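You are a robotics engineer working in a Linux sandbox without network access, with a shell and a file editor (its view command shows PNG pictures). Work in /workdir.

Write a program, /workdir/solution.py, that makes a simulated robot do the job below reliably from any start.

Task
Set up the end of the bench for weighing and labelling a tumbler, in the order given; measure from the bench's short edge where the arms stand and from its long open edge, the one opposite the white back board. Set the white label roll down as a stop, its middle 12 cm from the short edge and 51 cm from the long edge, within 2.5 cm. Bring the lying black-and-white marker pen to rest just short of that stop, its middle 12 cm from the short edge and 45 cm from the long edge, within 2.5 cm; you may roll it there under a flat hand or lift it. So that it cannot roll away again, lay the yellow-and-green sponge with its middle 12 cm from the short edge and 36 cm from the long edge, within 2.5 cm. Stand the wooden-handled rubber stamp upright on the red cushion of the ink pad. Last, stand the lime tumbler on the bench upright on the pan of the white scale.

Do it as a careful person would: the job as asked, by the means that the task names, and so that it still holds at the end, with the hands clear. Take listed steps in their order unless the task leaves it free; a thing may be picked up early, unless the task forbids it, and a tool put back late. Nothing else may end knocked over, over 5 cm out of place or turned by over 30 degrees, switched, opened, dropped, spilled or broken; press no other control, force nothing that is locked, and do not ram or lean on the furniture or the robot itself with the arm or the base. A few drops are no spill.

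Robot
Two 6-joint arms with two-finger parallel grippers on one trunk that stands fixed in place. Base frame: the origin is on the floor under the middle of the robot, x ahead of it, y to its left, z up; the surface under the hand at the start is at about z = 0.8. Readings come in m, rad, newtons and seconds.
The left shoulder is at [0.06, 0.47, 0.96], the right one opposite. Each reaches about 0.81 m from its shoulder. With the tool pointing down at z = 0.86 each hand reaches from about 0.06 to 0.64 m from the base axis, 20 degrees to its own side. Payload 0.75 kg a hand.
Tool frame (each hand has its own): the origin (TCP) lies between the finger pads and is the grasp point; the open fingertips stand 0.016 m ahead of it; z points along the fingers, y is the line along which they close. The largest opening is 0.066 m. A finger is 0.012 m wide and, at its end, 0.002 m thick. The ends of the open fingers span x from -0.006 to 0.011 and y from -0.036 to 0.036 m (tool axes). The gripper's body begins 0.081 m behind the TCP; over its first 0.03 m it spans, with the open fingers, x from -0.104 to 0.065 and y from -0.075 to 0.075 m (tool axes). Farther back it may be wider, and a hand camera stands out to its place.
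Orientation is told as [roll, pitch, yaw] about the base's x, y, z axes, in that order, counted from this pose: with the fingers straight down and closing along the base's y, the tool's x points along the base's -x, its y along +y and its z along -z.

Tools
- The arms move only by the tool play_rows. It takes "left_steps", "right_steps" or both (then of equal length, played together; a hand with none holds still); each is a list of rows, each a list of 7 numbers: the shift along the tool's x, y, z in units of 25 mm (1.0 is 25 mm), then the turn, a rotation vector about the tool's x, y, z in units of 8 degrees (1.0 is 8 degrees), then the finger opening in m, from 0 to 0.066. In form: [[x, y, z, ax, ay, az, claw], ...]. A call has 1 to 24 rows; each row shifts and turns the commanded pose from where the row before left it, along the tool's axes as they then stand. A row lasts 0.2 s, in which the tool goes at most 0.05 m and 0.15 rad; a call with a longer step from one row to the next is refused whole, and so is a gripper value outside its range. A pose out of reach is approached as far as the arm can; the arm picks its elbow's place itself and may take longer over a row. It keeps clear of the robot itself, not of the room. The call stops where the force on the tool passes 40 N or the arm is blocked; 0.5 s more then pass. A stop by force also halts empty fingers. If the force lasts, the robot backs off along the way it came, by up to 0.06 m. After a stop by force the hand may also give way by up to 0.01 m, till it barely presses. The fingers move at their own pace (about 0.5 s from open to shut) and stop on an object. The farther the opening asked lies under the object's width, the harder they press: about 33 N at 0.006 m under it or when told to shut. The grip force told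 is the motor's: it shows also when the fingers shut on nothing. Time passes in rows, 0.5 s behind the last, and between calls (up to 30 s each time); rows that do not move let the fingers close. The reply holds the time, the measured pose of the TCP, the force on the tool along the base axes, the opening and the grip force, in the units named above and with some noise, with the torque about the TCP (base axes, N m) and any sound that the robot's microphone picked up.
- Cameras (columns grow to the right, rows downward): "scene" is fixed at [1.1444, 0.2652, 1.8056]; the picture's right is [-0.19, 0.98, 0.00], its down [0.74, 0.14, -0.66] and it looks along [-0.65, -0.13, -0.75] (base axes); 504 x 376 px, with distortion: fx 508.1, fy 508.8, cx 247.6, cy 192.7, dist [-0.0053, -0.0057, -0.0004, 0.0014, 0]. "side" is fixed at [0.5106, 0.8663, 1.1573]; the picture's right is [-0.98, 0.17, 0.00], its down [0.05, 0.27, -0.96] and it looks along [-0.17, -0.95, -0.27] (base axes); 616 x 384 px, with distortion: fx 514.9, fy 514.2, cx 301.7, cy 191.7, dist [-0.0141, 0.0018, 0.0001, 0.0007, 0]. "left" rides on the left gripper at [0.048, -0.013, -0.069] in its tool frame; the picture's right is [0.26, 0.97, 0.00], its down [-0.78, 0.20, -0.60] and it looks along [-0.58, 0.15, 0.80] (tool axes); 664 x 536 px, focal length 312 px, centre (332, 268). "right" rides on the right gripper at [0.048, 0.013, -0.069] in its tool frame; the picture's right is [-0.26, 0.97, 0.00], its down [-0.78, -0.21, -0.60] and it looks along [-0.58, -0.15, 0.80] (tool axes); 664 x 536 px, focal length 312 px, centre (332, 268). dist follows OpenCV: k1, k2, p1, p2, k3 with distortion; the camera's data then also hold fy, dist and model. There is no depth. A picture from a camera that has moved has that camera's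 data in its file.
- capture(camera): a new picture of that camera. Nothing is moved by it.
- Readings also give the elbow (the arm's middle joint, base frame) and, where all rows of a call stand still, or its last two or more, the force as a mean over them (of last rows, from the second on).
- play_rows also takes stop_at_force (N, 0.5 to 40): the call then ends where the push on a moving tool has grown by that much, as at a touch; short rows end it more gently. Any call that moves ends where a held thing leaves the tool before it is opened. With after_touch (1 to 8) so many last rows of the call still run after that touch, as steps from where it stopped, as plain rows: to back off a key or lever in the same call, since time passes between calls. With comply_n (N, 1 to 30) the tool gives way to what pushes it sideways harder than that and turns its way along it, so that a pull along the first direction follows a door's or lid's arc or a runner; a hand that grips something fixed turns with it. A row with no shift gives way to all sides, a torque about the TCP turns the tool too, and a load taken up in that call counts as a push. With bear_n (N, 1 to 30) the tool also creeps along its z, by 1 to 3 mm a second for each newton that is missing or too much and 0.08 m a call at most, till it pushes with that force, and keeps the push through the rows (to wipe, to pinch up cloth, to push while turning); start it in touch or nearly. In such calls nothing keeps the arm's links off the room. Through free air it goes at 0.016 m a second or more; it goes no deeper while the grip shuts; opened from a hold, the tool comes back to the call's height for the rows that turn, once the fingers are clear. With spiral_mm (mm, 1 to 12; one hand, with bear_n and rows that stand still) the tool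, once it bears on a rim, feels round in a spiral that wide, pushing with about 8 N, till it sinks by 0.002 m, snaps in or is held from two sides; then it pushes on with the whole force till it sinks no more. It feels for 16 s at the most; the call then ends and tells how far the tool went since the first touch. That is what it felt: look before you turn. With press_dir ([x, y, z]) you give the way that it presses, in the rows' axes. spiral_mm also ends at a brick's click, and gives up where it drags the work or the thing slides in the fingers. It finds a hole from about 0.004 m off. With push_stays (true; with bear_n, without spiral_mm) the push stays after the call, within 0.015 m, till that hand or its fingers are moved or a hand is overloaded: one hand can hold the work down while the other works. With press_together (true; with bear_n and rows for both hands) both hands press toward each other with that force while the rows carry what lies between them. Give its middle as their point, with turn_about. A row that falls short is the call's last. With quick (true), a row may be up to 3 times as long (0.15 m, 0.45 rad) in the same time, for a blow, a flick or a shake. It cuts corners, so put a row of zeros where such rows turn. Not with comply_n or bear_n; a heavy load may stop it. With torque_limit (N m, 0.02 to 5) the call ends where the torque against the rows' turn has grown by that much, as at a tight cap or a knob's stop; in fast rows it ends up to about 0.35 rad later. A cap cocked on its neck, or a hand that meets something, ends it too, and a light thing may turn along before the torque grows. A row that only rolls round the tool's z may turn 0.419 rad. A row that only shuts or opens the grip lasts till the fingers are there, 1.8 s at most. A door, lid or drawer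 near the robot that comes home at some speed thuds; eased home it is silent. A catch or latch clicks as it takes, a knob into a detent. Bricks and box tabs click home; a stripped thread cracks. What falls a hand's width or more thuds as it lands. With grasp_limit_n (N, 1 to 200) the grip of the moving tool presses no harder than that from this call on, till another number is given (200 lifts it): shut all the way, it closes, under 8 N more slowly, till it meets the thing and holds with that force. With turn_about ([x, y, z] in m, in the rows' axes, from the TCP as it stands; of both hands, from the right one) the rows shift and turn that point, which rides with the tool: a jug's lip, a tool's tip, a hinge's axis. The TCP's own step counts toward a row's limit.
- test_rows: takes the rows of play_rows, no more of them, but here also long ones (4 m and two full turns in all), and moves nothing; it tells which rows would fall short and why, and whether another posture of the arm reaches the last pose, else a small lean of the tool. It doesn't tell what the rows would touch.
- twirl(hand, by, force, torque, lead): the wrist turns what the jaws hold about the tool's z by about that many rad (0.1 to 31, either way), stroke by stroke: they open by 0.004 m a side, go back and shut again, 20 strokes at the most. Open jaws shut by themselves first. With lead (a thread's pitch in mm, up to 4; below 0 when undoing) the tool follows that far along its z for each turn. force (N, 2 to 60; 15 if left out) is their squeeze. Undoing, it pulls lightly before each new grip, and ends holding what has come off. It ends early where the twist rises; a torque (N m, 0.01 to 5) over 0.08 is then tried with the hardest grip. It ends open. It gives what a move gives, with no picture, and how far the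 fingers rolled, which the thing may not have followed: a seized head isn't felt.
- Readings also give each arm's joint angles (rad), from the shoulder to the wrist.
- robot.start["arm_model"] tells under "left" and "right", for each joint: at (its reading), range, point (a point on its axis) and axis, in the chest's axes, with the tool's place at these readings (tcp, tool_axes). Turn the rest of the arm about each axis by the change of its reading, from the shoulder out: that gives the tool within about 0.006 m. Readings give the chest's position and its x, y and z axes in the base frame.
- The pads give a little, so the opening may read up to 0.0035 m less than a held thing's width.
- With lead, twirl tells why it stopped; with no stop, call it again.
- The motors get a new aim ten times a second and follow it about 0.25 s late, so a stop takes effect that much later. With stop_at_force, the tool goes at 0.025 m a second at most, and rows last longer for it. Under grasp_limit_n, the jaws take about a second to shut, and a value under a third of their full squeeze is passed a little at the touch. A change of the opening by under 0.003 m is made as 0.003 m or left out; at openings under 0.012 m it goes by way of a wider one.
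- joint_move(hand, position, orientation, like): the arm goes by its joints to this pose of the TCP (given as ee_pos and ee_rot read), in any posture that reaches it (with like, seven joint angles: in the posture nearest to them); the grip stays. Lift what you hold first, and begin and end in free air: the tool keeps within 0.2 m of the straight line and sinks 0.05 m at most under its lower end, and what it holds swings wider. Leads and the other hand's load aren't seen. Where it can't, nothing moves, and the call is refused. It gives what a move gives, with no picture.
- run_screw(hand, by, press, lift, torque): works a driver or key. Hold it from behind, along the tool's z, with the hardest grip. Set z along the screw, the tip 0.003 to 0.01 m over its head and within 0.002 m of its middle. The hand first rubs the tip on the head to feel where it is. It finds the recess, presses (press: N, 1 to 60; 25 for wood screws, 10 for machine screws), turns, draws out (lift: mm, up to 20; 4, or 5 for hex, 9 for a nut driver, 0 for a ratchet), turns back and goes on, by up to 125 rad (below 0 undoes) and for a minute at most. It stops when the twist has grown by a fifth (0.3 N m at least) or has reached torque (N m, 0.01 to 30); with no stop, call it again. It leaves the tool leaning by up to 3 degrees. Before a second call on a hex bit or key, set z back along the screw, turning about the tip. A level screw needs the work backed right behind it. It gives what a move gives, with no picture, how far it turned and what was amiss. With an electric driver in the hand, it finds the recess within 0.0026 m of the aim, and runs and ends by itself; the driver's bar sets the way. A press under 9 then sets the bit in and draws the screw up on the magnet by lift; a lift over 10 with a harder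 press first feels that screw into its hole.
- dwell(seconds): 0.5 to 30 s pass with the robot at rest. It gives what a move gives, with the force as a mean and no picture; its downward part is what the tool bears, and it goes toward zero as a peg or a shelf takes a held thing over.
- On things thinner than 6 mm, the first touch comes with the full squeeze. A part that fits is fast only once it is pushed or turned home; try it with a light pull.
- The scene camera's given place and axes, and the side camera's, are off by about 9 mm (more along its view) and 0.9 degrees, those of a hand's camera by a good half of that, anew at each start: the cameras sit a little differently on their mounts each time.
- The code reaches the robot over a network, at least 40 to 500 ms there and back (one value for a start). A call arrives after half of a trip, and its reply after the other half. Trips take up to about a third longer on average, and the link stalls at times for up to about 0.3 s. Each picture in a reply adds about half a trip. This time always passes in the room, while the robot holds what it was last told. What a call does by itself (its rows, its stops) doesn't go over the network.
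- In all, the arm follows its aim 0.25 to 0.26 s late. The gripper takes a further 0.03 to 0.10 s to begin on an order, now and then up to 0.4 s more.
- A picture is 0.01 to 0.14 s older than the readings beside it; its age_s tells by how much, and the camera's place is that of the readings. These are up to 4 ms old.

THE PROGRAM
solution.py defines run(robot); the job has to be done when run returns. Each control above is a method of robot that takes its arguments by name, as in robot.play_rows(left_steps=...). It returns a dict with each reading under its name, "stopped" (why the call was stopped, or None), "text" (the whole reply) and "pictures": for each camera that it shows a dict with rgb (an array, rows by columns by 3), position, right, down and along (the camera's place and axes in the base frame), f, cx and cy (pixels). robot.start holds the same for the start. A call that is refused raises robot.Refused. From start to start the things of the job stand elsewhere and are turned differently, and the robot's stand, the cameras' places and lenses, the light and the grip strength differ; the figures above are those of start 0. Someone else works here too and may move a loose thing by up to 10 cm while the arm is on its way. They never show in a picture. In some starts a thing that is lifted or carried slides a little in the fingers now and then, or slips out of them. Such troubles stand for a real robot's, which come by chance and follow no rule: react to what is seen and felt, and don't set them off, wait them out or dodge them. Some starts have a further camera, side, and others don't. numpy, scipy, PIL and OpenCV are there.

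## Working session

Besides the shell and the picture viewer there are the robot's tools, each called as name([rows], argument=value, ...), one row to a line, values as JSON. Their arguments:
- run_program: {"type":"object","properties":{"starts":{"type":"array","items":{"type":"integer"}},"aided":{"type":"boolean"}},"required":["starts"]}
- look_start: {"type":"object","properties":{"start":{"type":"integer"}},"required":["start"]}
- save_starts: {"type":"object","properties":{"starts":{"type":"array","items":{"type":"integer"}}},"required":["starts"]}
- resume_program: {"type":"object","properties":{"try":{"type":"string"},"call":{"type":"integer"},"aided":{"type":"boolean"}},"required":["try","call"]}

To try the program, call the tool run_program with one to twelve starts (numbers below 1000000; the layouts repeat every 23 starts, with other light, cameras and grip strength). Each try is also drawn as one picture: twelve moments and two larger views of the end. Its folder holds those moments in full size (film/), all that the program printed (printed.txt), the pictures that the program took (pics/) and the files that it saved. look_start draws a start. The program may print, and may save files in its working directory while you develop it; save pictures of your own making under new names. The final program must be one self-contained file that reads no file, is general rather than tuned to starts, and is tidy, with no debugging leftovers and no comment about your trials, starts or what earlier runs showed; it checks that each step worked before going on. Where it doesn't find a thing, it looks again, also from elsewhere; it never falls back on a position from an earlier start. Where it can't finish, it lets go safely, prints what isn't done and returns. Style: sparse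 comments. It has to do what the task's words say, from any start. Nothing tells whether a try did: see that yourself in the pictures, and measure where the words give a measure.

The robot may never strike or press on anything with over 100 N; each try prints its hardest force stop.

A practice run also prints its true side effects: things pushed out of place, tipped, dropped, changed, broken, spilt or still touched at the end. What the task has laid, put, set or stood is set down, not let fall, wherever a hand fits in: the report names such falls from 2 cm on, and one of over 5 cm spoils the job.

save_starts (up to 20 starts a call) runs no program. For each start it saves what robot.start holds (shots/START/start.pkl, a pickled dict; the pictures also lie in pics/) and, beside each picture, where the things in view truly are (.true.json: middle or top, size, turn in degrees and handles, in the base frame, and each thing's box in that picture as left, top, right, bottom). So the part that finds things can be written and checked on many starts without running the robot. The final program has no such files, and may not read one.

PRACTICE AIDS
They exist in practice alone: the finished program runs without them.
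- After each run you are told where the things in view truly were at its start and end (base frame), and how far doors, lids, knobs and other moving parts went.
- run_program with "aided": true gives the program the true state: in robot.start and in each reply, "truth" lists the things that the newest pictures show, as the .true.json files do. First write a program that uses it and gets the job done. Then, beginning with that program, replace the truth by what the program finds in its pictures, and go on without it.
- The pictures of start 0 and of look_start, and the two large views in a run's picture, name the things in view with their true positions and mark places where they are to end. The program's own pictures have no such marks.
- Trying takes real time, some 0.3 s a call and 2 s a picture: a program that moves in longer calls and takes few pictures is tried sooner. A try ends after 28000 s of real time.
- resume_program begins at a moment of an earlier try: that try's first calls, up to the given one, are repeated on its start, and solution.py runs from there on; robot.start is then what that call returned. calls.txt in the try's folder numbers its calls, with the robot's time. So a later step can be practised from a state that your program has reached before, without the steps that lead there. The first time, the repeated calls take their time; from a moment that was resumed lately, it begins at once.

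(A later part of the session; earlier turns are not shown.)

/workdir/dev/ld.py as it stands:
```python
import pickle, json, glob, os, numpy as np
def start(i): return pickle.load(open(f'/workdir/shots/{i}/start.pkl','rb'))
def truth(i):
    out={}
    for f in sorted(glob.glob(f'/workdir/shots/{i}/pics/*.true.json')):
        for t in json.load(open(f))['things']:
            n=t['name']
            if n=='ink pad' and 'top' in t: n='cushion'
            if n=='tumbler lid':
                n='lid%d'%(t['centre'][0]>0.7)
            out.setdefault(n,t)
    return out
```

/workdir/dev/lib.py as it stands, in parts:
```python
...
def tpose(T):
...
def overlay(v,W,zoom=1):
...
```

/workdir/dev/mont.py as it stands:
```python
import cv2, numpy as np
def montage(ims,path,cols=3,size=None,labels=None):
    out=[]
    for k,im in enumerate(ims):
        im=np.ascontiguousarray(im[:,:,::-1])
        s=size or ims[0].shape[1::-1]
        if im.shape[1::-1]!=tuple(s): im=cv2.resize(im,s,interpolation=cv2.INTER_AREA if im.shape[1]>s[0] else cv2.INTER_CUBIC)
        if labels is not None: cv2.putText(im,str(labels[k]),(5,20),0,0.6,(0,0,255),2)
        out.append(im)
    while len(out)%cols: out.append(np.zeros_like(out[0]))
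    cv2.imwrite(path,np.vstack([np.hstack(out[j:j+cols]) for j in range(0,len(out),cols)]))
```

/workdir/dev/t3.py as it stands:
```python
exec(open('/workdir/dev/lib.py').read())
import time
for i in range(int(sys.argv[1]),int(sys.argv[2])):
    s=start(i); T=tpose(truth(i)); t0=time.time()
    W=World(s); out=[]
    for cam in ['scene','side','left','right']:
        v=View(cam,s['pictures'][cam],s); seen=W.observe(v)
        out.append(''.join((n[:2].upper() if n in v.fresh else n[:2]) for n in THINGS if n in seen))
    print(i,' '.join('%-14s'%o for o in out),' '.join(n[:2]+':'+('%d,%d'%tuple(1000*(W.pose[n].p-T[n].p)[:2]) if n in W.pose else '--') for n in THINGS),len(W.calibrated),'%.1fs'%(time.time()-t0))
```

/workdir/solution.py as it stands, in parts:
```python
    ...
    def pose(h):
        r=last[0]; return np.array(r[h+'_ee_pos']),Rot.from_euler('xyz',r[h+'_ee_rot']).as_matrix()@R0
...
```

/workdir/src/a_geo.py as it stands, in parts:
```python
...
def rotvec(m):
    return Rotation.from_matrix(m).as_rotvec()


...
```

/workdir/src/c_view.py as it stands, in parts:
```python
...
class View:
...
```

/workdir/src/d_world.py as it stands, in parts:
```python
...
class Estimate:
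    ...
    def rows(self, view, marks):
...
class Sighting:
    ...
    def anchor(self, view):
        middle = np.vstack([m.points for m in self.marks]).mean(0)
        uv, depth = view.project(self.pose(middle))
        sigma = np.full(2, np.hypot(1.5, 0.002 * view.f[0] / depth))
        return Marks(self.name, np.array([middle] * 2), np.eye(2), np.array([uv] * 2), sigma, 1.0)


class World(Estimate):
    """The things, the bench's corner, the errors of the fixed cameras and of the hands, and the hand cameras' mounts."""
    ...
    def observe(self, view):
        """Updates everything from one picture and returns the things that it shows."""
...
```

```bash
cd /workdir; export OMP_NUM_THREADS=1 OPENBLAS_NUM_THREADS=1; cat > /tmp/m.py <<'E'
exec(open('/workdir/dev/lib.py').read())
s=start(0)
montage([s['pictures'][c]['rgb'] for c in ['scene','side','left','right']],'/workdir/dev/a.png',2,(664,536))
import json
for k,t in truth(0).items(): print(k,{a:b for a,b in t.items() if a not in('name','box')})
print(s['arm_model']['right'])
E
python /tmp/m.py; cat solution.py; ls runs runs/*
```

```text
label roll {'centre': [0.36, 0.04, 0.822], 'size': [0.058, 0.058, 0.044], 'yaw': 33.0, 'tilt': 0, 'foot_top_z': [0.8, 0.844]}
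marker pen {'centre': [0.35, 0.25, 0.809], 'size': [0.135, 0.02, 0.018], 'yaw': 0.0, 'tilt': 0, 'foot_top_z': [0.8, 0.818]}
sponge {'centre': [0.441, 0.328, 0.816], 'corners': [[0.486, 0.298, 0.829], [0.486, 0.358, 0.803], [0.396, 0.358, 0.803], [0.396, 0.298, 0.803]], 'top_z': 0.832}
rubber stamp {'centre': [0.452, 0.058, 0.839], 'size': [0.062, 0.032, 0.078], 'yaw': -94.0, 'tilt': 0, 'foot_top_z': [0.8, 0.878], 'handles': [[0.452, 0.058, 0.861]]}
cushion {'top': [0.529, -0.04, 0.814], 'size': [0.096, 0.058], 'yaw': -87.0}
lime travel tumbler {'centre': [0.429, 0.138, 0.897], 'size': [0.056, 0.056, 0.194], 'yaw': -86.0, 'tilt': 0, 'foot_top_z': [0.8, 0.994]}
kitchen scale pan {'top': [0.605, 0.172, 0.818], 'size': [0.146, 0.14], 'yaw': 180.0}
lid0 {'centre': [0.429, 0.138, 0.985], 'size': [0.056, 0.056, 0.029], 'yaw': -86.0, 'tilt': 0, 'foot_top_z': [0.971, 1.0]}
ink pad {'centre': [0.565, -0.038, 0.808], 'size': [0.11, 0.144, 0.016], 'yaw': -87.0, 'tilt': 0, 'foot_top_z': [0.8, 0.816]}
kitchen scale tare button {'centre': [0.55, 0.276, 0.819], 'handles': [[0.55, 0.276, 0.821]], 'moves': 'slides', 'axis': [0.0, 0.0, -1.0], 'now': -0.0, 'shut_open': [0.0, 0.002]}
kitchen scale {'centre': [0.605, 0.19, 0.809], 'size': [0.17, 0.22, 0.018], 'yaw': 180.0, 'tilt': 0, 'foot_top_z': [0.8, 0.818]}
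lid1 {'centre': [0.78, -0.08, 0.985], 'size': [0.056, 0.056, 0.029], 'yaw': 180.0, 'tilt': 0, 'foot_top_z': [0.971, 1.0]}
{'at': [0.95103, 0.51225, 0.0, 0.96744, 0.00035, 1.67604, 0.94928], 'range': [[-3.05433, 3.05433], [-1.81514, 1.22173], [0.0, 0.0], [0.03491, 3.10669], [-3.05433, 3.05433], [-1.8326, 2.19911], [-3.05433, 3.05433]], 'point': [[0.06, -0.47, -0.048], [0.06, -0.47, 0.0], [0.06, -0.47, 0.0], [0.1756, -0.3081, 0.2323], [0.2913, -0.1459, 0.2505], [0.3491, -0.0649, 0.2596], [0.3482, -0.0661, 0.1549]], 'axis': [[0.0, 0.0, 1.0], [-0.814, 0.5809, 0.0], [0.0, 0.0, 0.0], [-0.814, 0.5809, 0.0], [0.5785, 0.8106, 0.091], [-0.814, 0.5809, 0.0003], [-0.0085, -0.0114, -0.9999]], 'slides': [False, False, False, False, False, False, False], 'tcp': [0.3475, -0.0672, 0.0599], 'tool_axes': [[-1.0, -0.0009, 0.0077], [-0.0009, 0.9999, -0.0114], [-0.0077, -0.0114, -0.9999]]}
import numpy as np, pickle
from scipy.spatial.transform import Rotation as Rot
R0=np.diag([-1.,1,-1])
def rv(v): return Rot.from_rotvec(v).as_matrix()
def ori(yaw,tilt=0,head=None):
    head=yaw if head is None else head
    return rv(np.array([np.sin(head),-np.cos(head),0])*tilt)@rv([0,0,yaw])@R0
def run(robot):
    log=[robot.start]; last=[robot.start]
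    def pose(h):
        r=last[0]; return np.array(r[h+'_ee_pos']),Rot.from_euler('xyz',r[h+'_ee_rot']).as_matrix()@R0
    def move(h,p1,R1,op=0.066):
        p,R=pose(h); w=Rot.from_matrix(R.T@R1).as_rotvec(); d=np.array(p1)-p
        n=int(max(1,np.ceil(np.linalg.norm(d)/0.03),np.ceil(np.linalg.norm(w)/0.13)))
        rows=[[*((R@rv(w*k/n)).T@d/n/0.025),*(w/n/np.radians(8)),op] for k in range(n)]
        for k in range(0,n,23):
            last[0]=robot.play_rows(**{h+'_steps':rows[k:k+23]+[[0]*6+[op]]})
        r=last[0]; print(h,np.round(p1,3),r[h+'_ee_pos'],r[h+'_ee_rot'],r['stopped'])
    def cap(c):
        r=dict(last[0]); q=robot.capture(camera=c); r['pictures']=q['pictures']; r['truth']=q.get('truth'); log.append(r)
    T={t['name']+('T' if 'top' in t else ''):np.array(t.get('centre',t.get('top'))) for t in robot.start['truth']}
    d=np.radians
    for h in('left','right'):
        p,R=pose(h); move(h,[p[0],p[1],1.12],R)
    move('left',[0.3,0.4,1.12],ori(0))
    cap('scene')
    for p,y,t in [([.3,-.3,1.15],0,0),([.3,-.3,1.15],45,0),([.3,-.3,1.15],90,0),([.35,-.15,1.12],45,0),([.35,-.15,1.12],0,0),([.35,-.15,1.12],-45,0),([.35,-.15,1.12],-90,0),([.4,-.3,1.1],0,-15),([.4,-.3,1.1],0,15),([.5,-.25,1.1],30,20),([.5,-.1,1.1],30,30),([.3,-.3,1.15],0,0),([.25,-.3,1.05],0,0),([.25,-.3,1.2],0,0),([.3,-.3,1.15],0,0)]:
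        move('right',p,ori(d(y),d(t))); cap('right')
    for n,zs in [('label roll',[.96,.88]),('rubber stamp',[.96,.91])]:
        c=T[n]
        move('right',[c[0],c[1],1.08],ori(0))
        for z in zs:
            move('right',[c[0],c[1]+0.01,z],ori(0)); cap('right')
        cap('side'); cap('scene')
        move('right',[c[0],c[1],1.08],ori(0))
    move('right',[.3,-.45,1.12],ori(0))
    for op in (0.066,0.045,0.025,0.0):
        move('right',[.3,-.45,1.12],ori(0),op); cap('right')
    for p,y,t in [([.3,.3,1.15],0,0),([.3,.3,1.15],-45,0),([.3,.3,1.15],-90,0),([.35,.15,1.12],-45,0),([.35,.15,1.12],0,0),([.35,.15,1.12],45,0),([.4,.15,1.1],-30,-10),([.5,.1,1.1],-30,30),([.3,.3,1.15],0,0)]:
        move('left',p,ori(d(y),d(t))); cap('left')
    for n,zs in [('sponge',[.96,.87]),('marker pen',[.94,.86])]:
        c=T[n]
        move('left',[c[0],c[1],1.06],ori(0,d(20),d(-45)))
        for z in zs:
            move('left',[c[0],c[1],z],ori(0,d(20),d(-45)) if n!='sponge' else ori(0)); cap('left')
        cap('side')
        move('left',[c[0],c[1],1.06],ori(0,d(20),d(-45)))
    for op in (0.066,0.045,0.025,0.0):
        move('left',[.33,.15,1.1],ori(0),op); cap('left')
    pickle.dump(log,open('log.pkl','wb'))
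runs:
003_start17
004_start4
005_start3

runs/003_start17:
pics

runs/004_start4:
calls.txt
film
film.png
pics
printed.txt
solution.py

runs/005_start3:
calls.txt
film
film.png
log.pkl
pics
printed.txt
solution.py
```

View /workdir/dev/a.png

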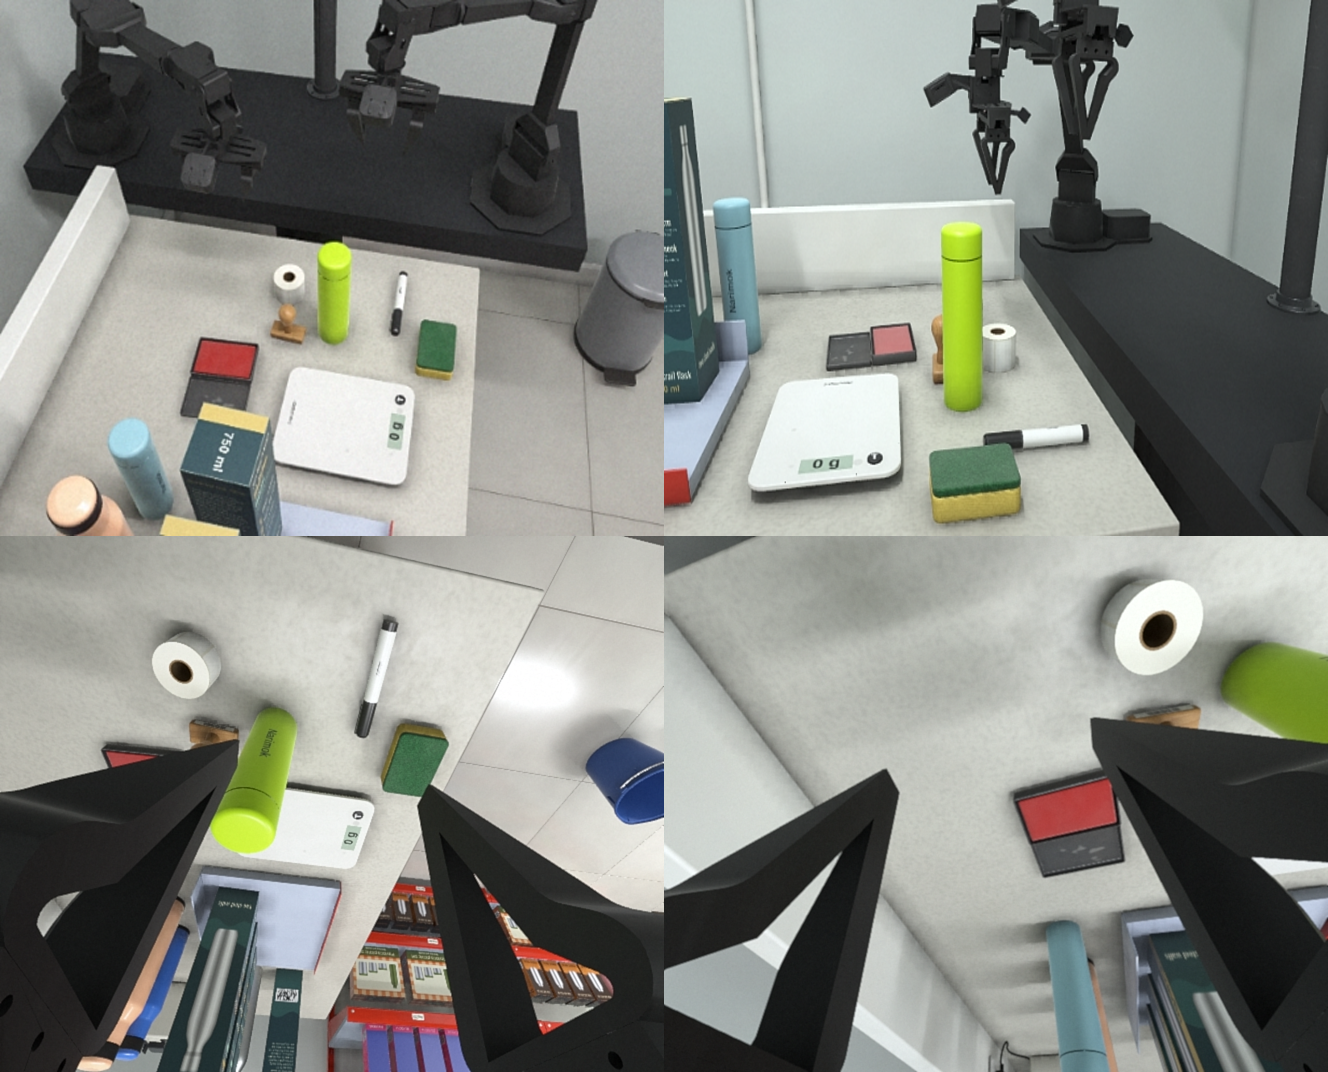

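```bash
cd /workdir; export OMP_NUM_THREADS=1 OPENBLAS_NUM_THREADS=1; df -h . | tail -1; ls runs/005_start3/pics | head -8; cat runs/005_start3/pics/001*.json | head -c 700; echo; head -5 runs/005_start3/calls.txt | cut -c1-250; (python dev/t3.py 0 20 > /tmp/a.txt & python dev/t3.py 20 40 > /tmp/b.txt; wait); cat /tmp/a.txt /tmp/b.txt
```

```text
/dev/vda        252G  1.7G   80G   3% /
000_left.json
000_left.png
000_right.json
000_right.png
000_scene.json
000_scene.png
000_side.json
000_side.png

1 1.6 s play_rows
2 3.3 s play_rows
3 6.9 s play_rows
4 7.3 s capture
5 9.5 s play_rows
0 ROPESPSTPATU   ropesppatu     ropesptu       ropatu         ro:-3,2 pe:-4,5 sp:-3,5 st:-2,3 pa:-1,3 tu:-3,3 sc:-- 2 1.5s
1 ROPESPSTPATU   ropesppatu     spstSC         ropestpatu     ro:4,0 pe:4,5 sp:5,6 st:4,1 pa:7,0 tu:5,2 sc:0,1 2 1.3s
2 ROSPSTPATU     rostpatu       PEsp           rostpa         ro:2,-2 pe:1,0 sp:3,5 st:5,0 pa:7,0 tu:5,1 sc:-- 2 1.1s
3 ROPESPSTPATUSC ropespstpatu   pespPAsc       rostPA         ro:0,-1 pe:2,2 sp:3,2 st:2,0 pa:4,0 tu:2,0 sc:4,1 2 1.4s
4 ROPESPSTPATUSC ropespstpatu   pespsc         rostpatu       ro:-5,-3 pe:-4,1 sp:-3,1 st:-4,-2 pa:-3,-3 tu:-4,0 sc:-2,-1 2 1.2s
5 ROPESPSTPATUSC ropespstpatusc pesptusc       ropestpatu     ro:4,4 pe:3,7 sp:3,9 st:4,6 pa:7,5 tu:4,7 sc:5,8 2 0.9s
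6 ROPESPSTPATU   ropestpatu     pespSC         stpatu         ro:-3,-3 pe:-2,0 sp:-2,2 st:0,-5 pa:2,-4 tu:-1,-2 sc:0,3 2 1.5s
7 ROPESPSTPATUSC pestpatu       pespPAsc       rostPA         ro:0,-5 pe:1,0 sp:2,0 st:3,-3 pa:3,-5 tu:2,-2 sc:4,0 2 1.3s
8 ROPESPSTPATU   ropesppatu     pesptuSC       rostpa         ro:-3,-8 pe:-1,-2 sp:0,-2 st:-1,-7 pa:0,-7 tu:0,-4 sc:1,-3 2 1.5s
9 ROPESPSTPATUSC pestpatu       sptusc         ROpespstpatusc ro:2,-3 pe:1,1 sp:2,2 st:2,-2 pa:3,0 tu:3,0 sc:5,0 2 1.4s
10 ROPESPSTPATUSC pestpatu                      ropestpa       ro:-1,-6 pe:-2,-2 sp:-1,-3 st:0,-4 pa:0,-5 tu:-2,-5 sc:0,-3 2 1.2s
11 ROPESPSTPATUSC ropespstpatusc pePAsc         ropestPA       ro:-2,-3 pe:-2,0 sp:-2,0 st:-1,-2 pa:0,-2 tu:-1,-2 sc:0,-1 2 1.5s
12 ROPESPSTPATU   ropesppatu     pesptuSC       rostpa         ro:0,-8 pe:0,-2 sp:0,-2 st:1,-5 pa:2,-6 tu:1,-4 sc:1,-5 2 1.4s
13 ROPESPSTPATUSC pespstpatu     peSPsc         rostpatu       ro:-1,1 pe:0,5 sp:8,6 st:0,1 pa:2,1 tu:0,2 sc:2,2 2 1.4s
14 ROPESPSTPATUSC rostpatu       ropeSPsc       ropestpa       ro:-1,3 pe:-1,4 sp:1,5 st:-1,1 pa:1,3 tu:0,3 sc:0,2 2 1.3s
15 ROPESPSTPATUSC pestpatu       pespstsc       ropatu         ro:0,-8 pe:-1,-4 sp:-1,-4 st:0,-5 pa:1,-6 tu:-1,-5 sc:0,-5 2 1.4s
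16 ROPESPSTPATU   ropesppatu     pesp           ropestpa       ro:1,-1 pe:0,4 sp:0,5 st:2,-2 pa:4,-1 tu:2,0 sc:-- 2 1.4s
17 ROPESPSTPATU   ropespstpatu   PESPSC         ropestpa       ro:1,-3 pe:-1,0 sp:5,2 st:2,-1 pa:6,-1 tu:2,0 sc:5,0 2 1.2s
18 ROPESPSTPATU   ropespstpatu   pespSC         ropespstpa     ro:5,-5 pe:3,2 sp:3,2 st:5,-3 pa:8,-1 tu:4,-1 sc:4,2 2 1.5s
19 ROPESPSTPATUSC ropespstpatusc pespPAsc       ropestPAtu     ro:-2,0 pe:-1,3 sp:0,2 st:0,0 pa:0,0 tu:0,0 sc:0,1 2 1.5s
20 ROPESPSTPATUSC ropespstpatu   pespsc         ropestpasc     ro:-5,-3 pe:-4,0 sp:-2,0 st:-2,-3 pa:-1,-1 tu:-2,-1 sc:0,0 2 1.4s
21 ROPESPSTPATU   ropespstpatu   pespSC         ropestpatu     ro:0,-5 pe:0,3 sp:0,3 st:2,-2 pa:4,-2 tu:1,0 sc:1,3 2 1.3s
22 ROPESPSTPATU   ropatu         PESPTU         stpa           ro:-1,-7 pe:0,6 sp:1,6 st:0,-5 pa:3,-3 tu:1,7 sc:-- 2 1.4s
23 ROPESPSTPATU   ropespstpatuSC ropesptusc     ropa           ro:2,0 pe:2,4 sp:4,3 st:3,0 pa:4,-1 tu:3,1 sc:5,1 2 1.4s
24 ROPESPSTPATUSC ropespstpatusc pespsc         ropestpatu     ro:0,-3 pe:1,0 sp:4,1 st:0,-2 pa:2,-4 tu:0,-2 sc:3,-2 2 1.2s
25 ROPESPSTPATU   ropespstpatu   pesp           ropestpa       ro:-5,1 pe:-2,5 sp:0,4 st:-1,0 pa:0,0 tu:0,1 sc:-- 2 1.3s
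26 ROPESPSTPATUSC pespstpatu     pesptusc       ropestpatu     ro:2,0 pe:2,5 sp:1,5 st:3,2 pa:4,4 tu:2,4 sc:4,4 2 1.4s
27 ROPESPSTPATU   ropespstpatu   pespSC         rostpatu       ro:-3,3 pe:0,7 sp:1,8 st:-1,3 pa:0,3 tu:0,5 sc:0,6 2 1.4s
28 SPSTPATU       ROspstpatu     spSC           roPEstpa       ro:11,-11 pe:9,-12 sp:13,-4 st:12,-9 pa:45,-21 tu:12,-8 sc:1,-9 2 1.3s
29 PESPSTPATU     ROpesptu       pespPASC       ropestPAtu     ro:1,1 pe:0,3 sp:0,3 st:2,1 pa:3,2 tu:2,2 sc:4,3 2 1.3s
30 PESPSTPATUSC   pestpatu       pespsc         ROpespstpatu   ro:-3,-4 pe:-4,-1 sp:-1,-1 st:-1,-3 pa:1,-2 tu:-2,-3 sc:-1,-2 2 1.4s
31 ROPESPSTPATU   pestpatu       pespSC         ropestpa       ro:0,-3 pe:0,0 sp:1,2 st:1,-3 pa:2,-4 tu:1,-1 sc:3,0 2 1.2s
32 ROPESPPATU     ropespSTpatu   pesptuSC       ropespstpa     ro:-1,-8 pe:0,-2 sp:0,-3 st:0,-6 pa:1,-7 tu:0,-4 sc:0,-4 2 1.5s
33 ROPESPSTPATUSC pespstpatu     pespsc         ropestpatu     ro:0,-4 pe:-1,0 sp:0,0 st:0,-3 pa:2,-1 tu:0,-1 sc:1,0 2 1.3s
34 ROSPPATU       ROPEpatu       pespSTSC       ROpepatu       ro:0,-6 pe:0,-7 sp:4,-3 st:290,605 pa:0,-9 tu:0,-7 sc:3,-7 2 1.4s
35 ROSPPATU       PEspSTpatu     ROpetu         ROpestpa       ro:2,-6 pe:0,-2 sp:0,-2 st:2,-4 pa:2,-6 tu:0,-4 sc:-- 2 1.3s
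36 ROPESPSTPATUSC ropespstpatusc SPSC           ropestpatu     ro:0,-3 pe:-1,1 sp:13,3 st:1,0 pa:3,0 tu:0,0 sc:-10,-3 2 1.5s
37 ROPESPSTPATU   ropespstpatu   ropespPASC     ropestPAtu     ro:-2,0 pe:-3,1 sp:-1,2 st:-2,0 pa:0,0 tu:-1,0 sc:0,1 2 1.4s
38 ROPESPSTPATU   ropespstpatu   pespsttuSC     rostpatu       ro:1,-3 pe:0,0 sp:0,0 st:1,-1 pa:3,-1 tu:0,-1 sc:2,0 2 1.5s
39 ROPESPSTPATU   ropesppatu     ropesptu       rostpa         ro:1,-4 pe:0,-1 sp:0,-1 st:4,-11 pa:2,-2 tu:1,-3 sc:-- 2 1.4scat: 'runs/005_start3/pics/001*.json': No such file or directory
```

```bash
cd /workdir; export OMP_NUM_THREADS=1 OPENBLAS_NUM_THREADS=1; cat > dev/t7.py <<'E'
exec(open('/workdir/dev/lib.py').read())
ims=[];labs=[]
for i,want in [(13,'left'),(17,'left'),(22,'left'),(36,'left'),(9,'right'),(34,'right')]:
    s=start(i); T=tpose(truth(i))
    W=World(s)
    orig=W.agreeing
    for cam in ['scene','side','left','right']:
        v=View(cam,s['pictures'][cam],s); before=dict(W.pose); seen=W.observe(v)
        if cam==want:
            print(i,cam,seen,v.fresh,'hand',np.round(1000*W.pose[cam].p),np.round(np.degrees(rotvec(W.pose[cam].R)),1))
            for n in seen:
                print('   ',n,'before',np.round(1000*(before[n].p-T[n].p)[:2]) if n in before else None,'after',np.round(1000*(W.pose[n].p-T[n].p)[:2]))
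            ims.append(overlay(v,W));labs.append(i);break
montage(ims,'dev/a.png',3,labels=labs)
E
python dev/t7.py; ls runs/005_start3/pics | sed -n 9,14p
```

```text
13 left {'sponge', 'pen', 'scale'} {'sponge'} hand [-4. -4.  1.] [ 0.1 -0.4  2.9]
    sponge before [-5.  0.] after [7. 8.]
    pen before [-7. -0.] after [-1.  6.]
    scale before [-4. -2.] after [2. 4.]
17 left {'pen', 'scale', 'sponge'} {'pen', 'scale', 'sponge'} hand [-0. -0.  5.] [ 2.6 -1.6 -0.1]
    pen before [-2. -9.] after [-2.  9.]
    scale before None after [3. 5.]
    sponge before [-1. -7.] after [ 7. 10.]
22 left {'pen', 'tumbler', 'sponge'} {'pen', 'tumbler', 'sponge'} hand [-0.  0.  1.] [-0.4 -1.9 -0. ]
    pen before [ -5. -15.] after [1. 7.]
    tumbler before [ -1. -13.] after [2. 7.]
    sponge before [ -4. -14.] after [1. 7.]
36 left {'scale', 'sponge'} {'scale', 'sponge'} hand [ 0. -0.  2.] [ 2.3 -0.  -0.1]
    scale before [ 4. -4.] after [-10.  -4.]
    sponge before [ 2. -2.] after [14.  4.]
9 right {'roll', 'tumbler', 'sponge', 'pen', 'scale', 'stamp', 'pad'} {'roll'} hand [-2.  2.  5.] [2.8 1.4 6.6]
    roll before [  8. 339.] after [ 3. -4.]
    tumbler before [ 1. -1.] after [4. 0.]
    sponge before [-1. -0.] after [2. 2.]
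    pen before [-2. -0.] after [1. 2.]
    scale before [ 1. -2.] after [5. 0.]
    stamp before [ -3. -11.] after [ 3. -3.]
    pad before [ 0. -4.] after [ 4. -1.]
34 right {'roll', 'pen', 'tumbler', 'pad'} {'roll'} hand [ 1. -5.  2.] [-3.  -1.2 -2.2]
    roll before [143. 396.] after [-1. -6.]
    pen before [  0. -13.] after [-1. -7.]
    tumbler before [  3. -16.] after [ 1. -7.]
    pad before [  3. -22.] after [ -1. -10.]
005_scene.json
005_scene.png
007_right.json
007_right.png
010_right.json
010_right.png
```

View /workdir/dev/a.png

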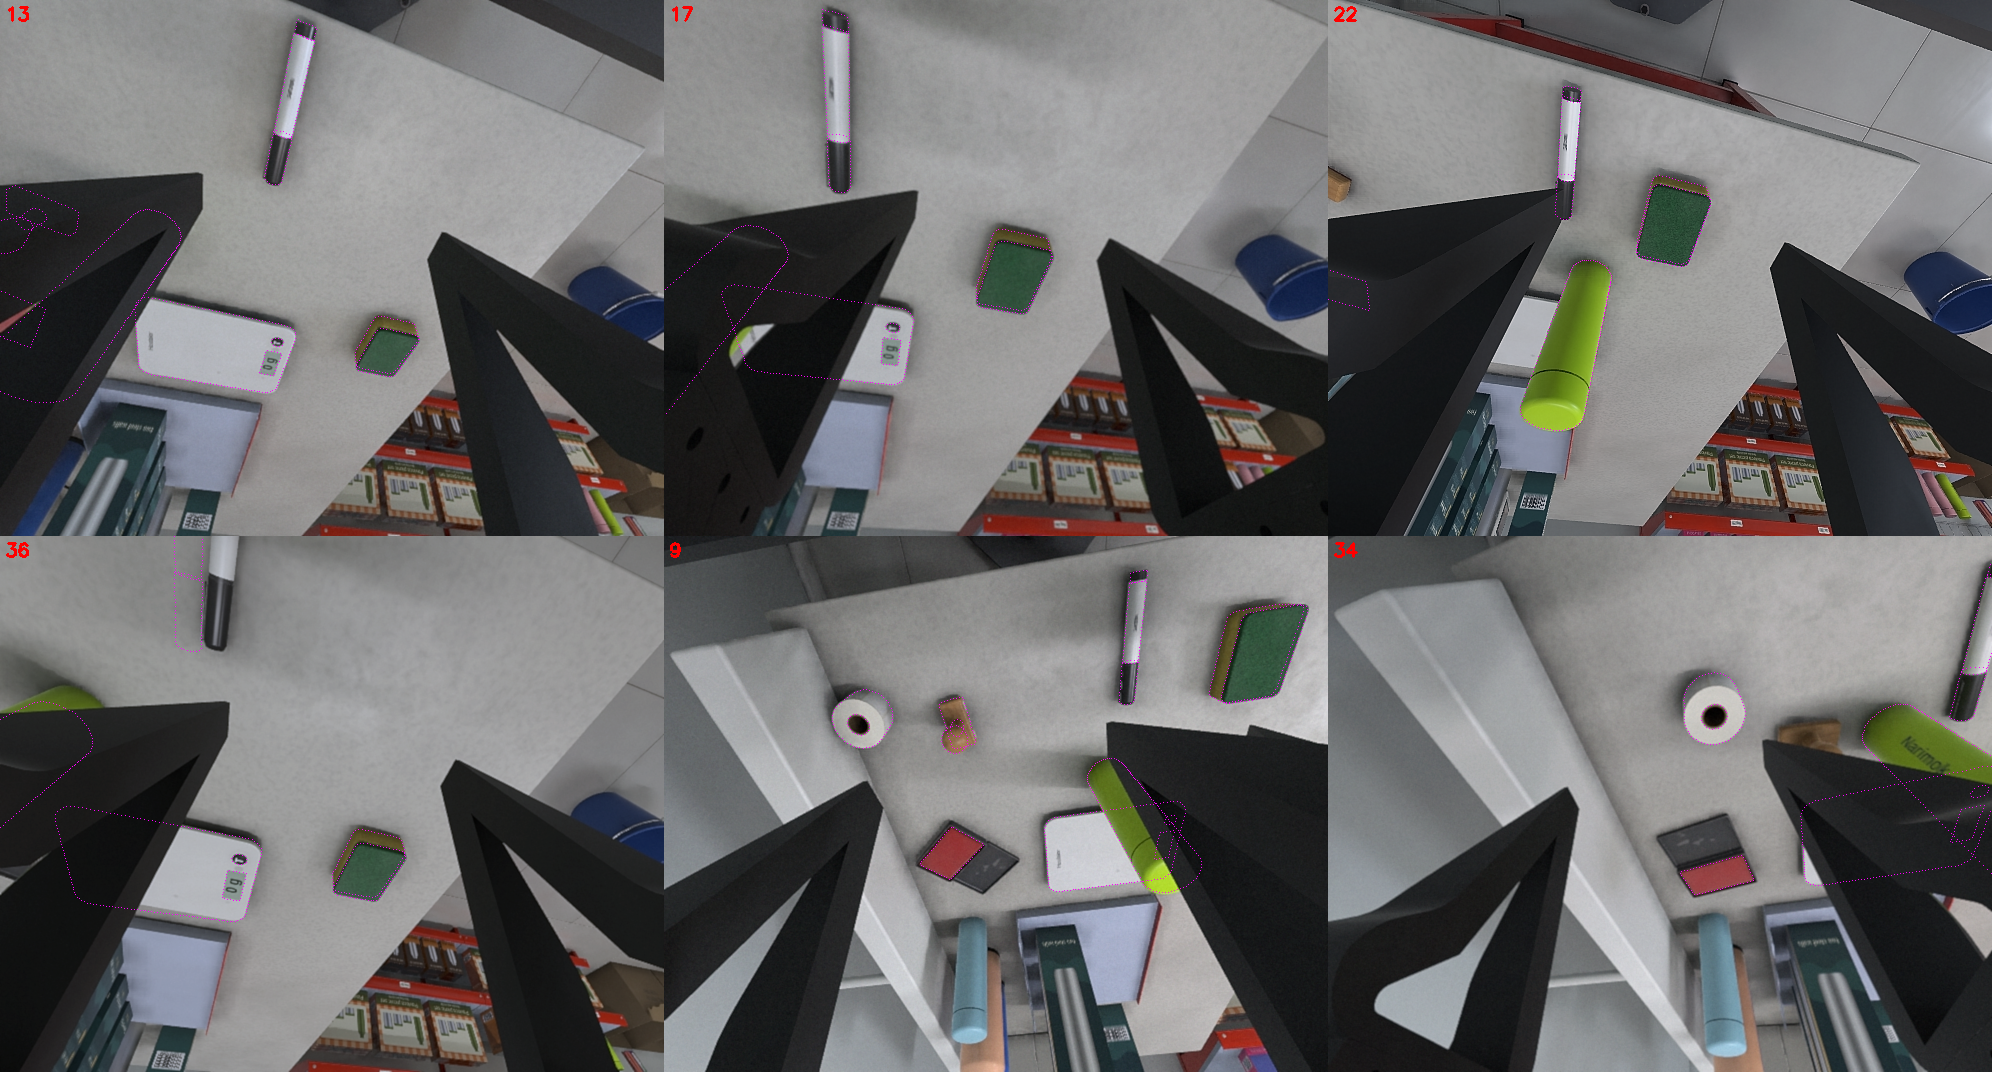

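```bash
cd /workdir; export OMP_NUM_THREADS=1 OPENBLAS_NUM_THREADS=1; cat > dev/t8.py <<'E'
exec(open('/workdir/dev/lib.py').read())
for i,want in [(13,'left'),(17,'left'),(22,'left'),(36,'left')]:
    s=start(i); T=tpose(truth(i))
    W=World(s)
    orig=W.agreeing
    def ag(view,ss):
        ss=list(ss); r=orig(view,ss)
        if view.name==want:
            for q in ss:
                a=q.anchor(view); m,J=W.rows(view,a)
                print(i,q.name,np.round(m,1),np.round(np.sqrt(np.diag(J@W.cov@J.T)),1),'yaw',round(np.degrees(q.pose.yaw)),round(np.degrees(W.pose[q.name].yaw)),q in r, round(q.support,2),round(q.shown,2))
        return r
    W.agreeing=ag
    for cam in ['scene','side','left']:
        v=View(cam,s['pictures'][cam],s); seen=W.observe(v)
E
python dev/t8.py
```

```text
13 pen [ -7.8 -11.1] [22.9 25.2] yaw -3 -1 False 0.95 0.92
13 sponge [ 8.2 -7.8] [19.2 18.7] yaw -3 0 False 1.0 0.9
13 stamp [-414.5 -193.6] [36.7 27.2] yaw 90 77 False 0.67 0.55
13 pad [-377.9 -122.8] [37.3 27.1] yaw 89 158 False 0.87 1.0
13 scale [7.  0.1] [20.1 19.7] yaw -3 0 False 0.99 0.93
17 pen [-11.5   4.6] [25.  25.1] yaw 0 -1 False 0.71 0.88
17 sponge [-5.7  3.6] [16.6 16.1] yaw 0 0 False 0.99 0.9
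17 stamp [-558.9 -235.6] [57.9 36.2] yaw 94 2 False 0.58 0.62
17 pad [-507.1 -100.9] [49.7 31.5] yaw 101 24 False 0.91 0.85
22 pen [-24.9  -1.6] [22.1 22.6] yaw 1 0 False 0.94 0.71
22 sponge [-19.6  -0.3] [17.9 17.9] yaw 0 0 False 0.98 0.9
22 stamp [-539.3 -232.7] [53.  34.2] yaw 106 62 False 0.55 0.55
22 pad [-417.6 -144.9] [41.7 28.2] yaw 90 78 False 0.87 1.0
22 tumbler [-22.8   3.8] [20.  18.9] yaw -7 7 False 1.0 1.0
36 roll [-716.7 -383.3] [115.6  58.3] yaw -1 -24 False 0.56 1.0
36 sponge [ 4.3 -2.2] [17.9 17.7] yaw -3 0 False 0.99 0.9
36 stamp [-532.4 -231.6] [53.1 34. ] yaw 96 77 False 0.72 0.8
36 pad [-457.7 -135.4] [49.4 31. ] yaw 86 159 False 0.84 1.0
36 scale [5.5 3.2] [20.  19.4] yaw -3 0 False 0.86 0.76
```

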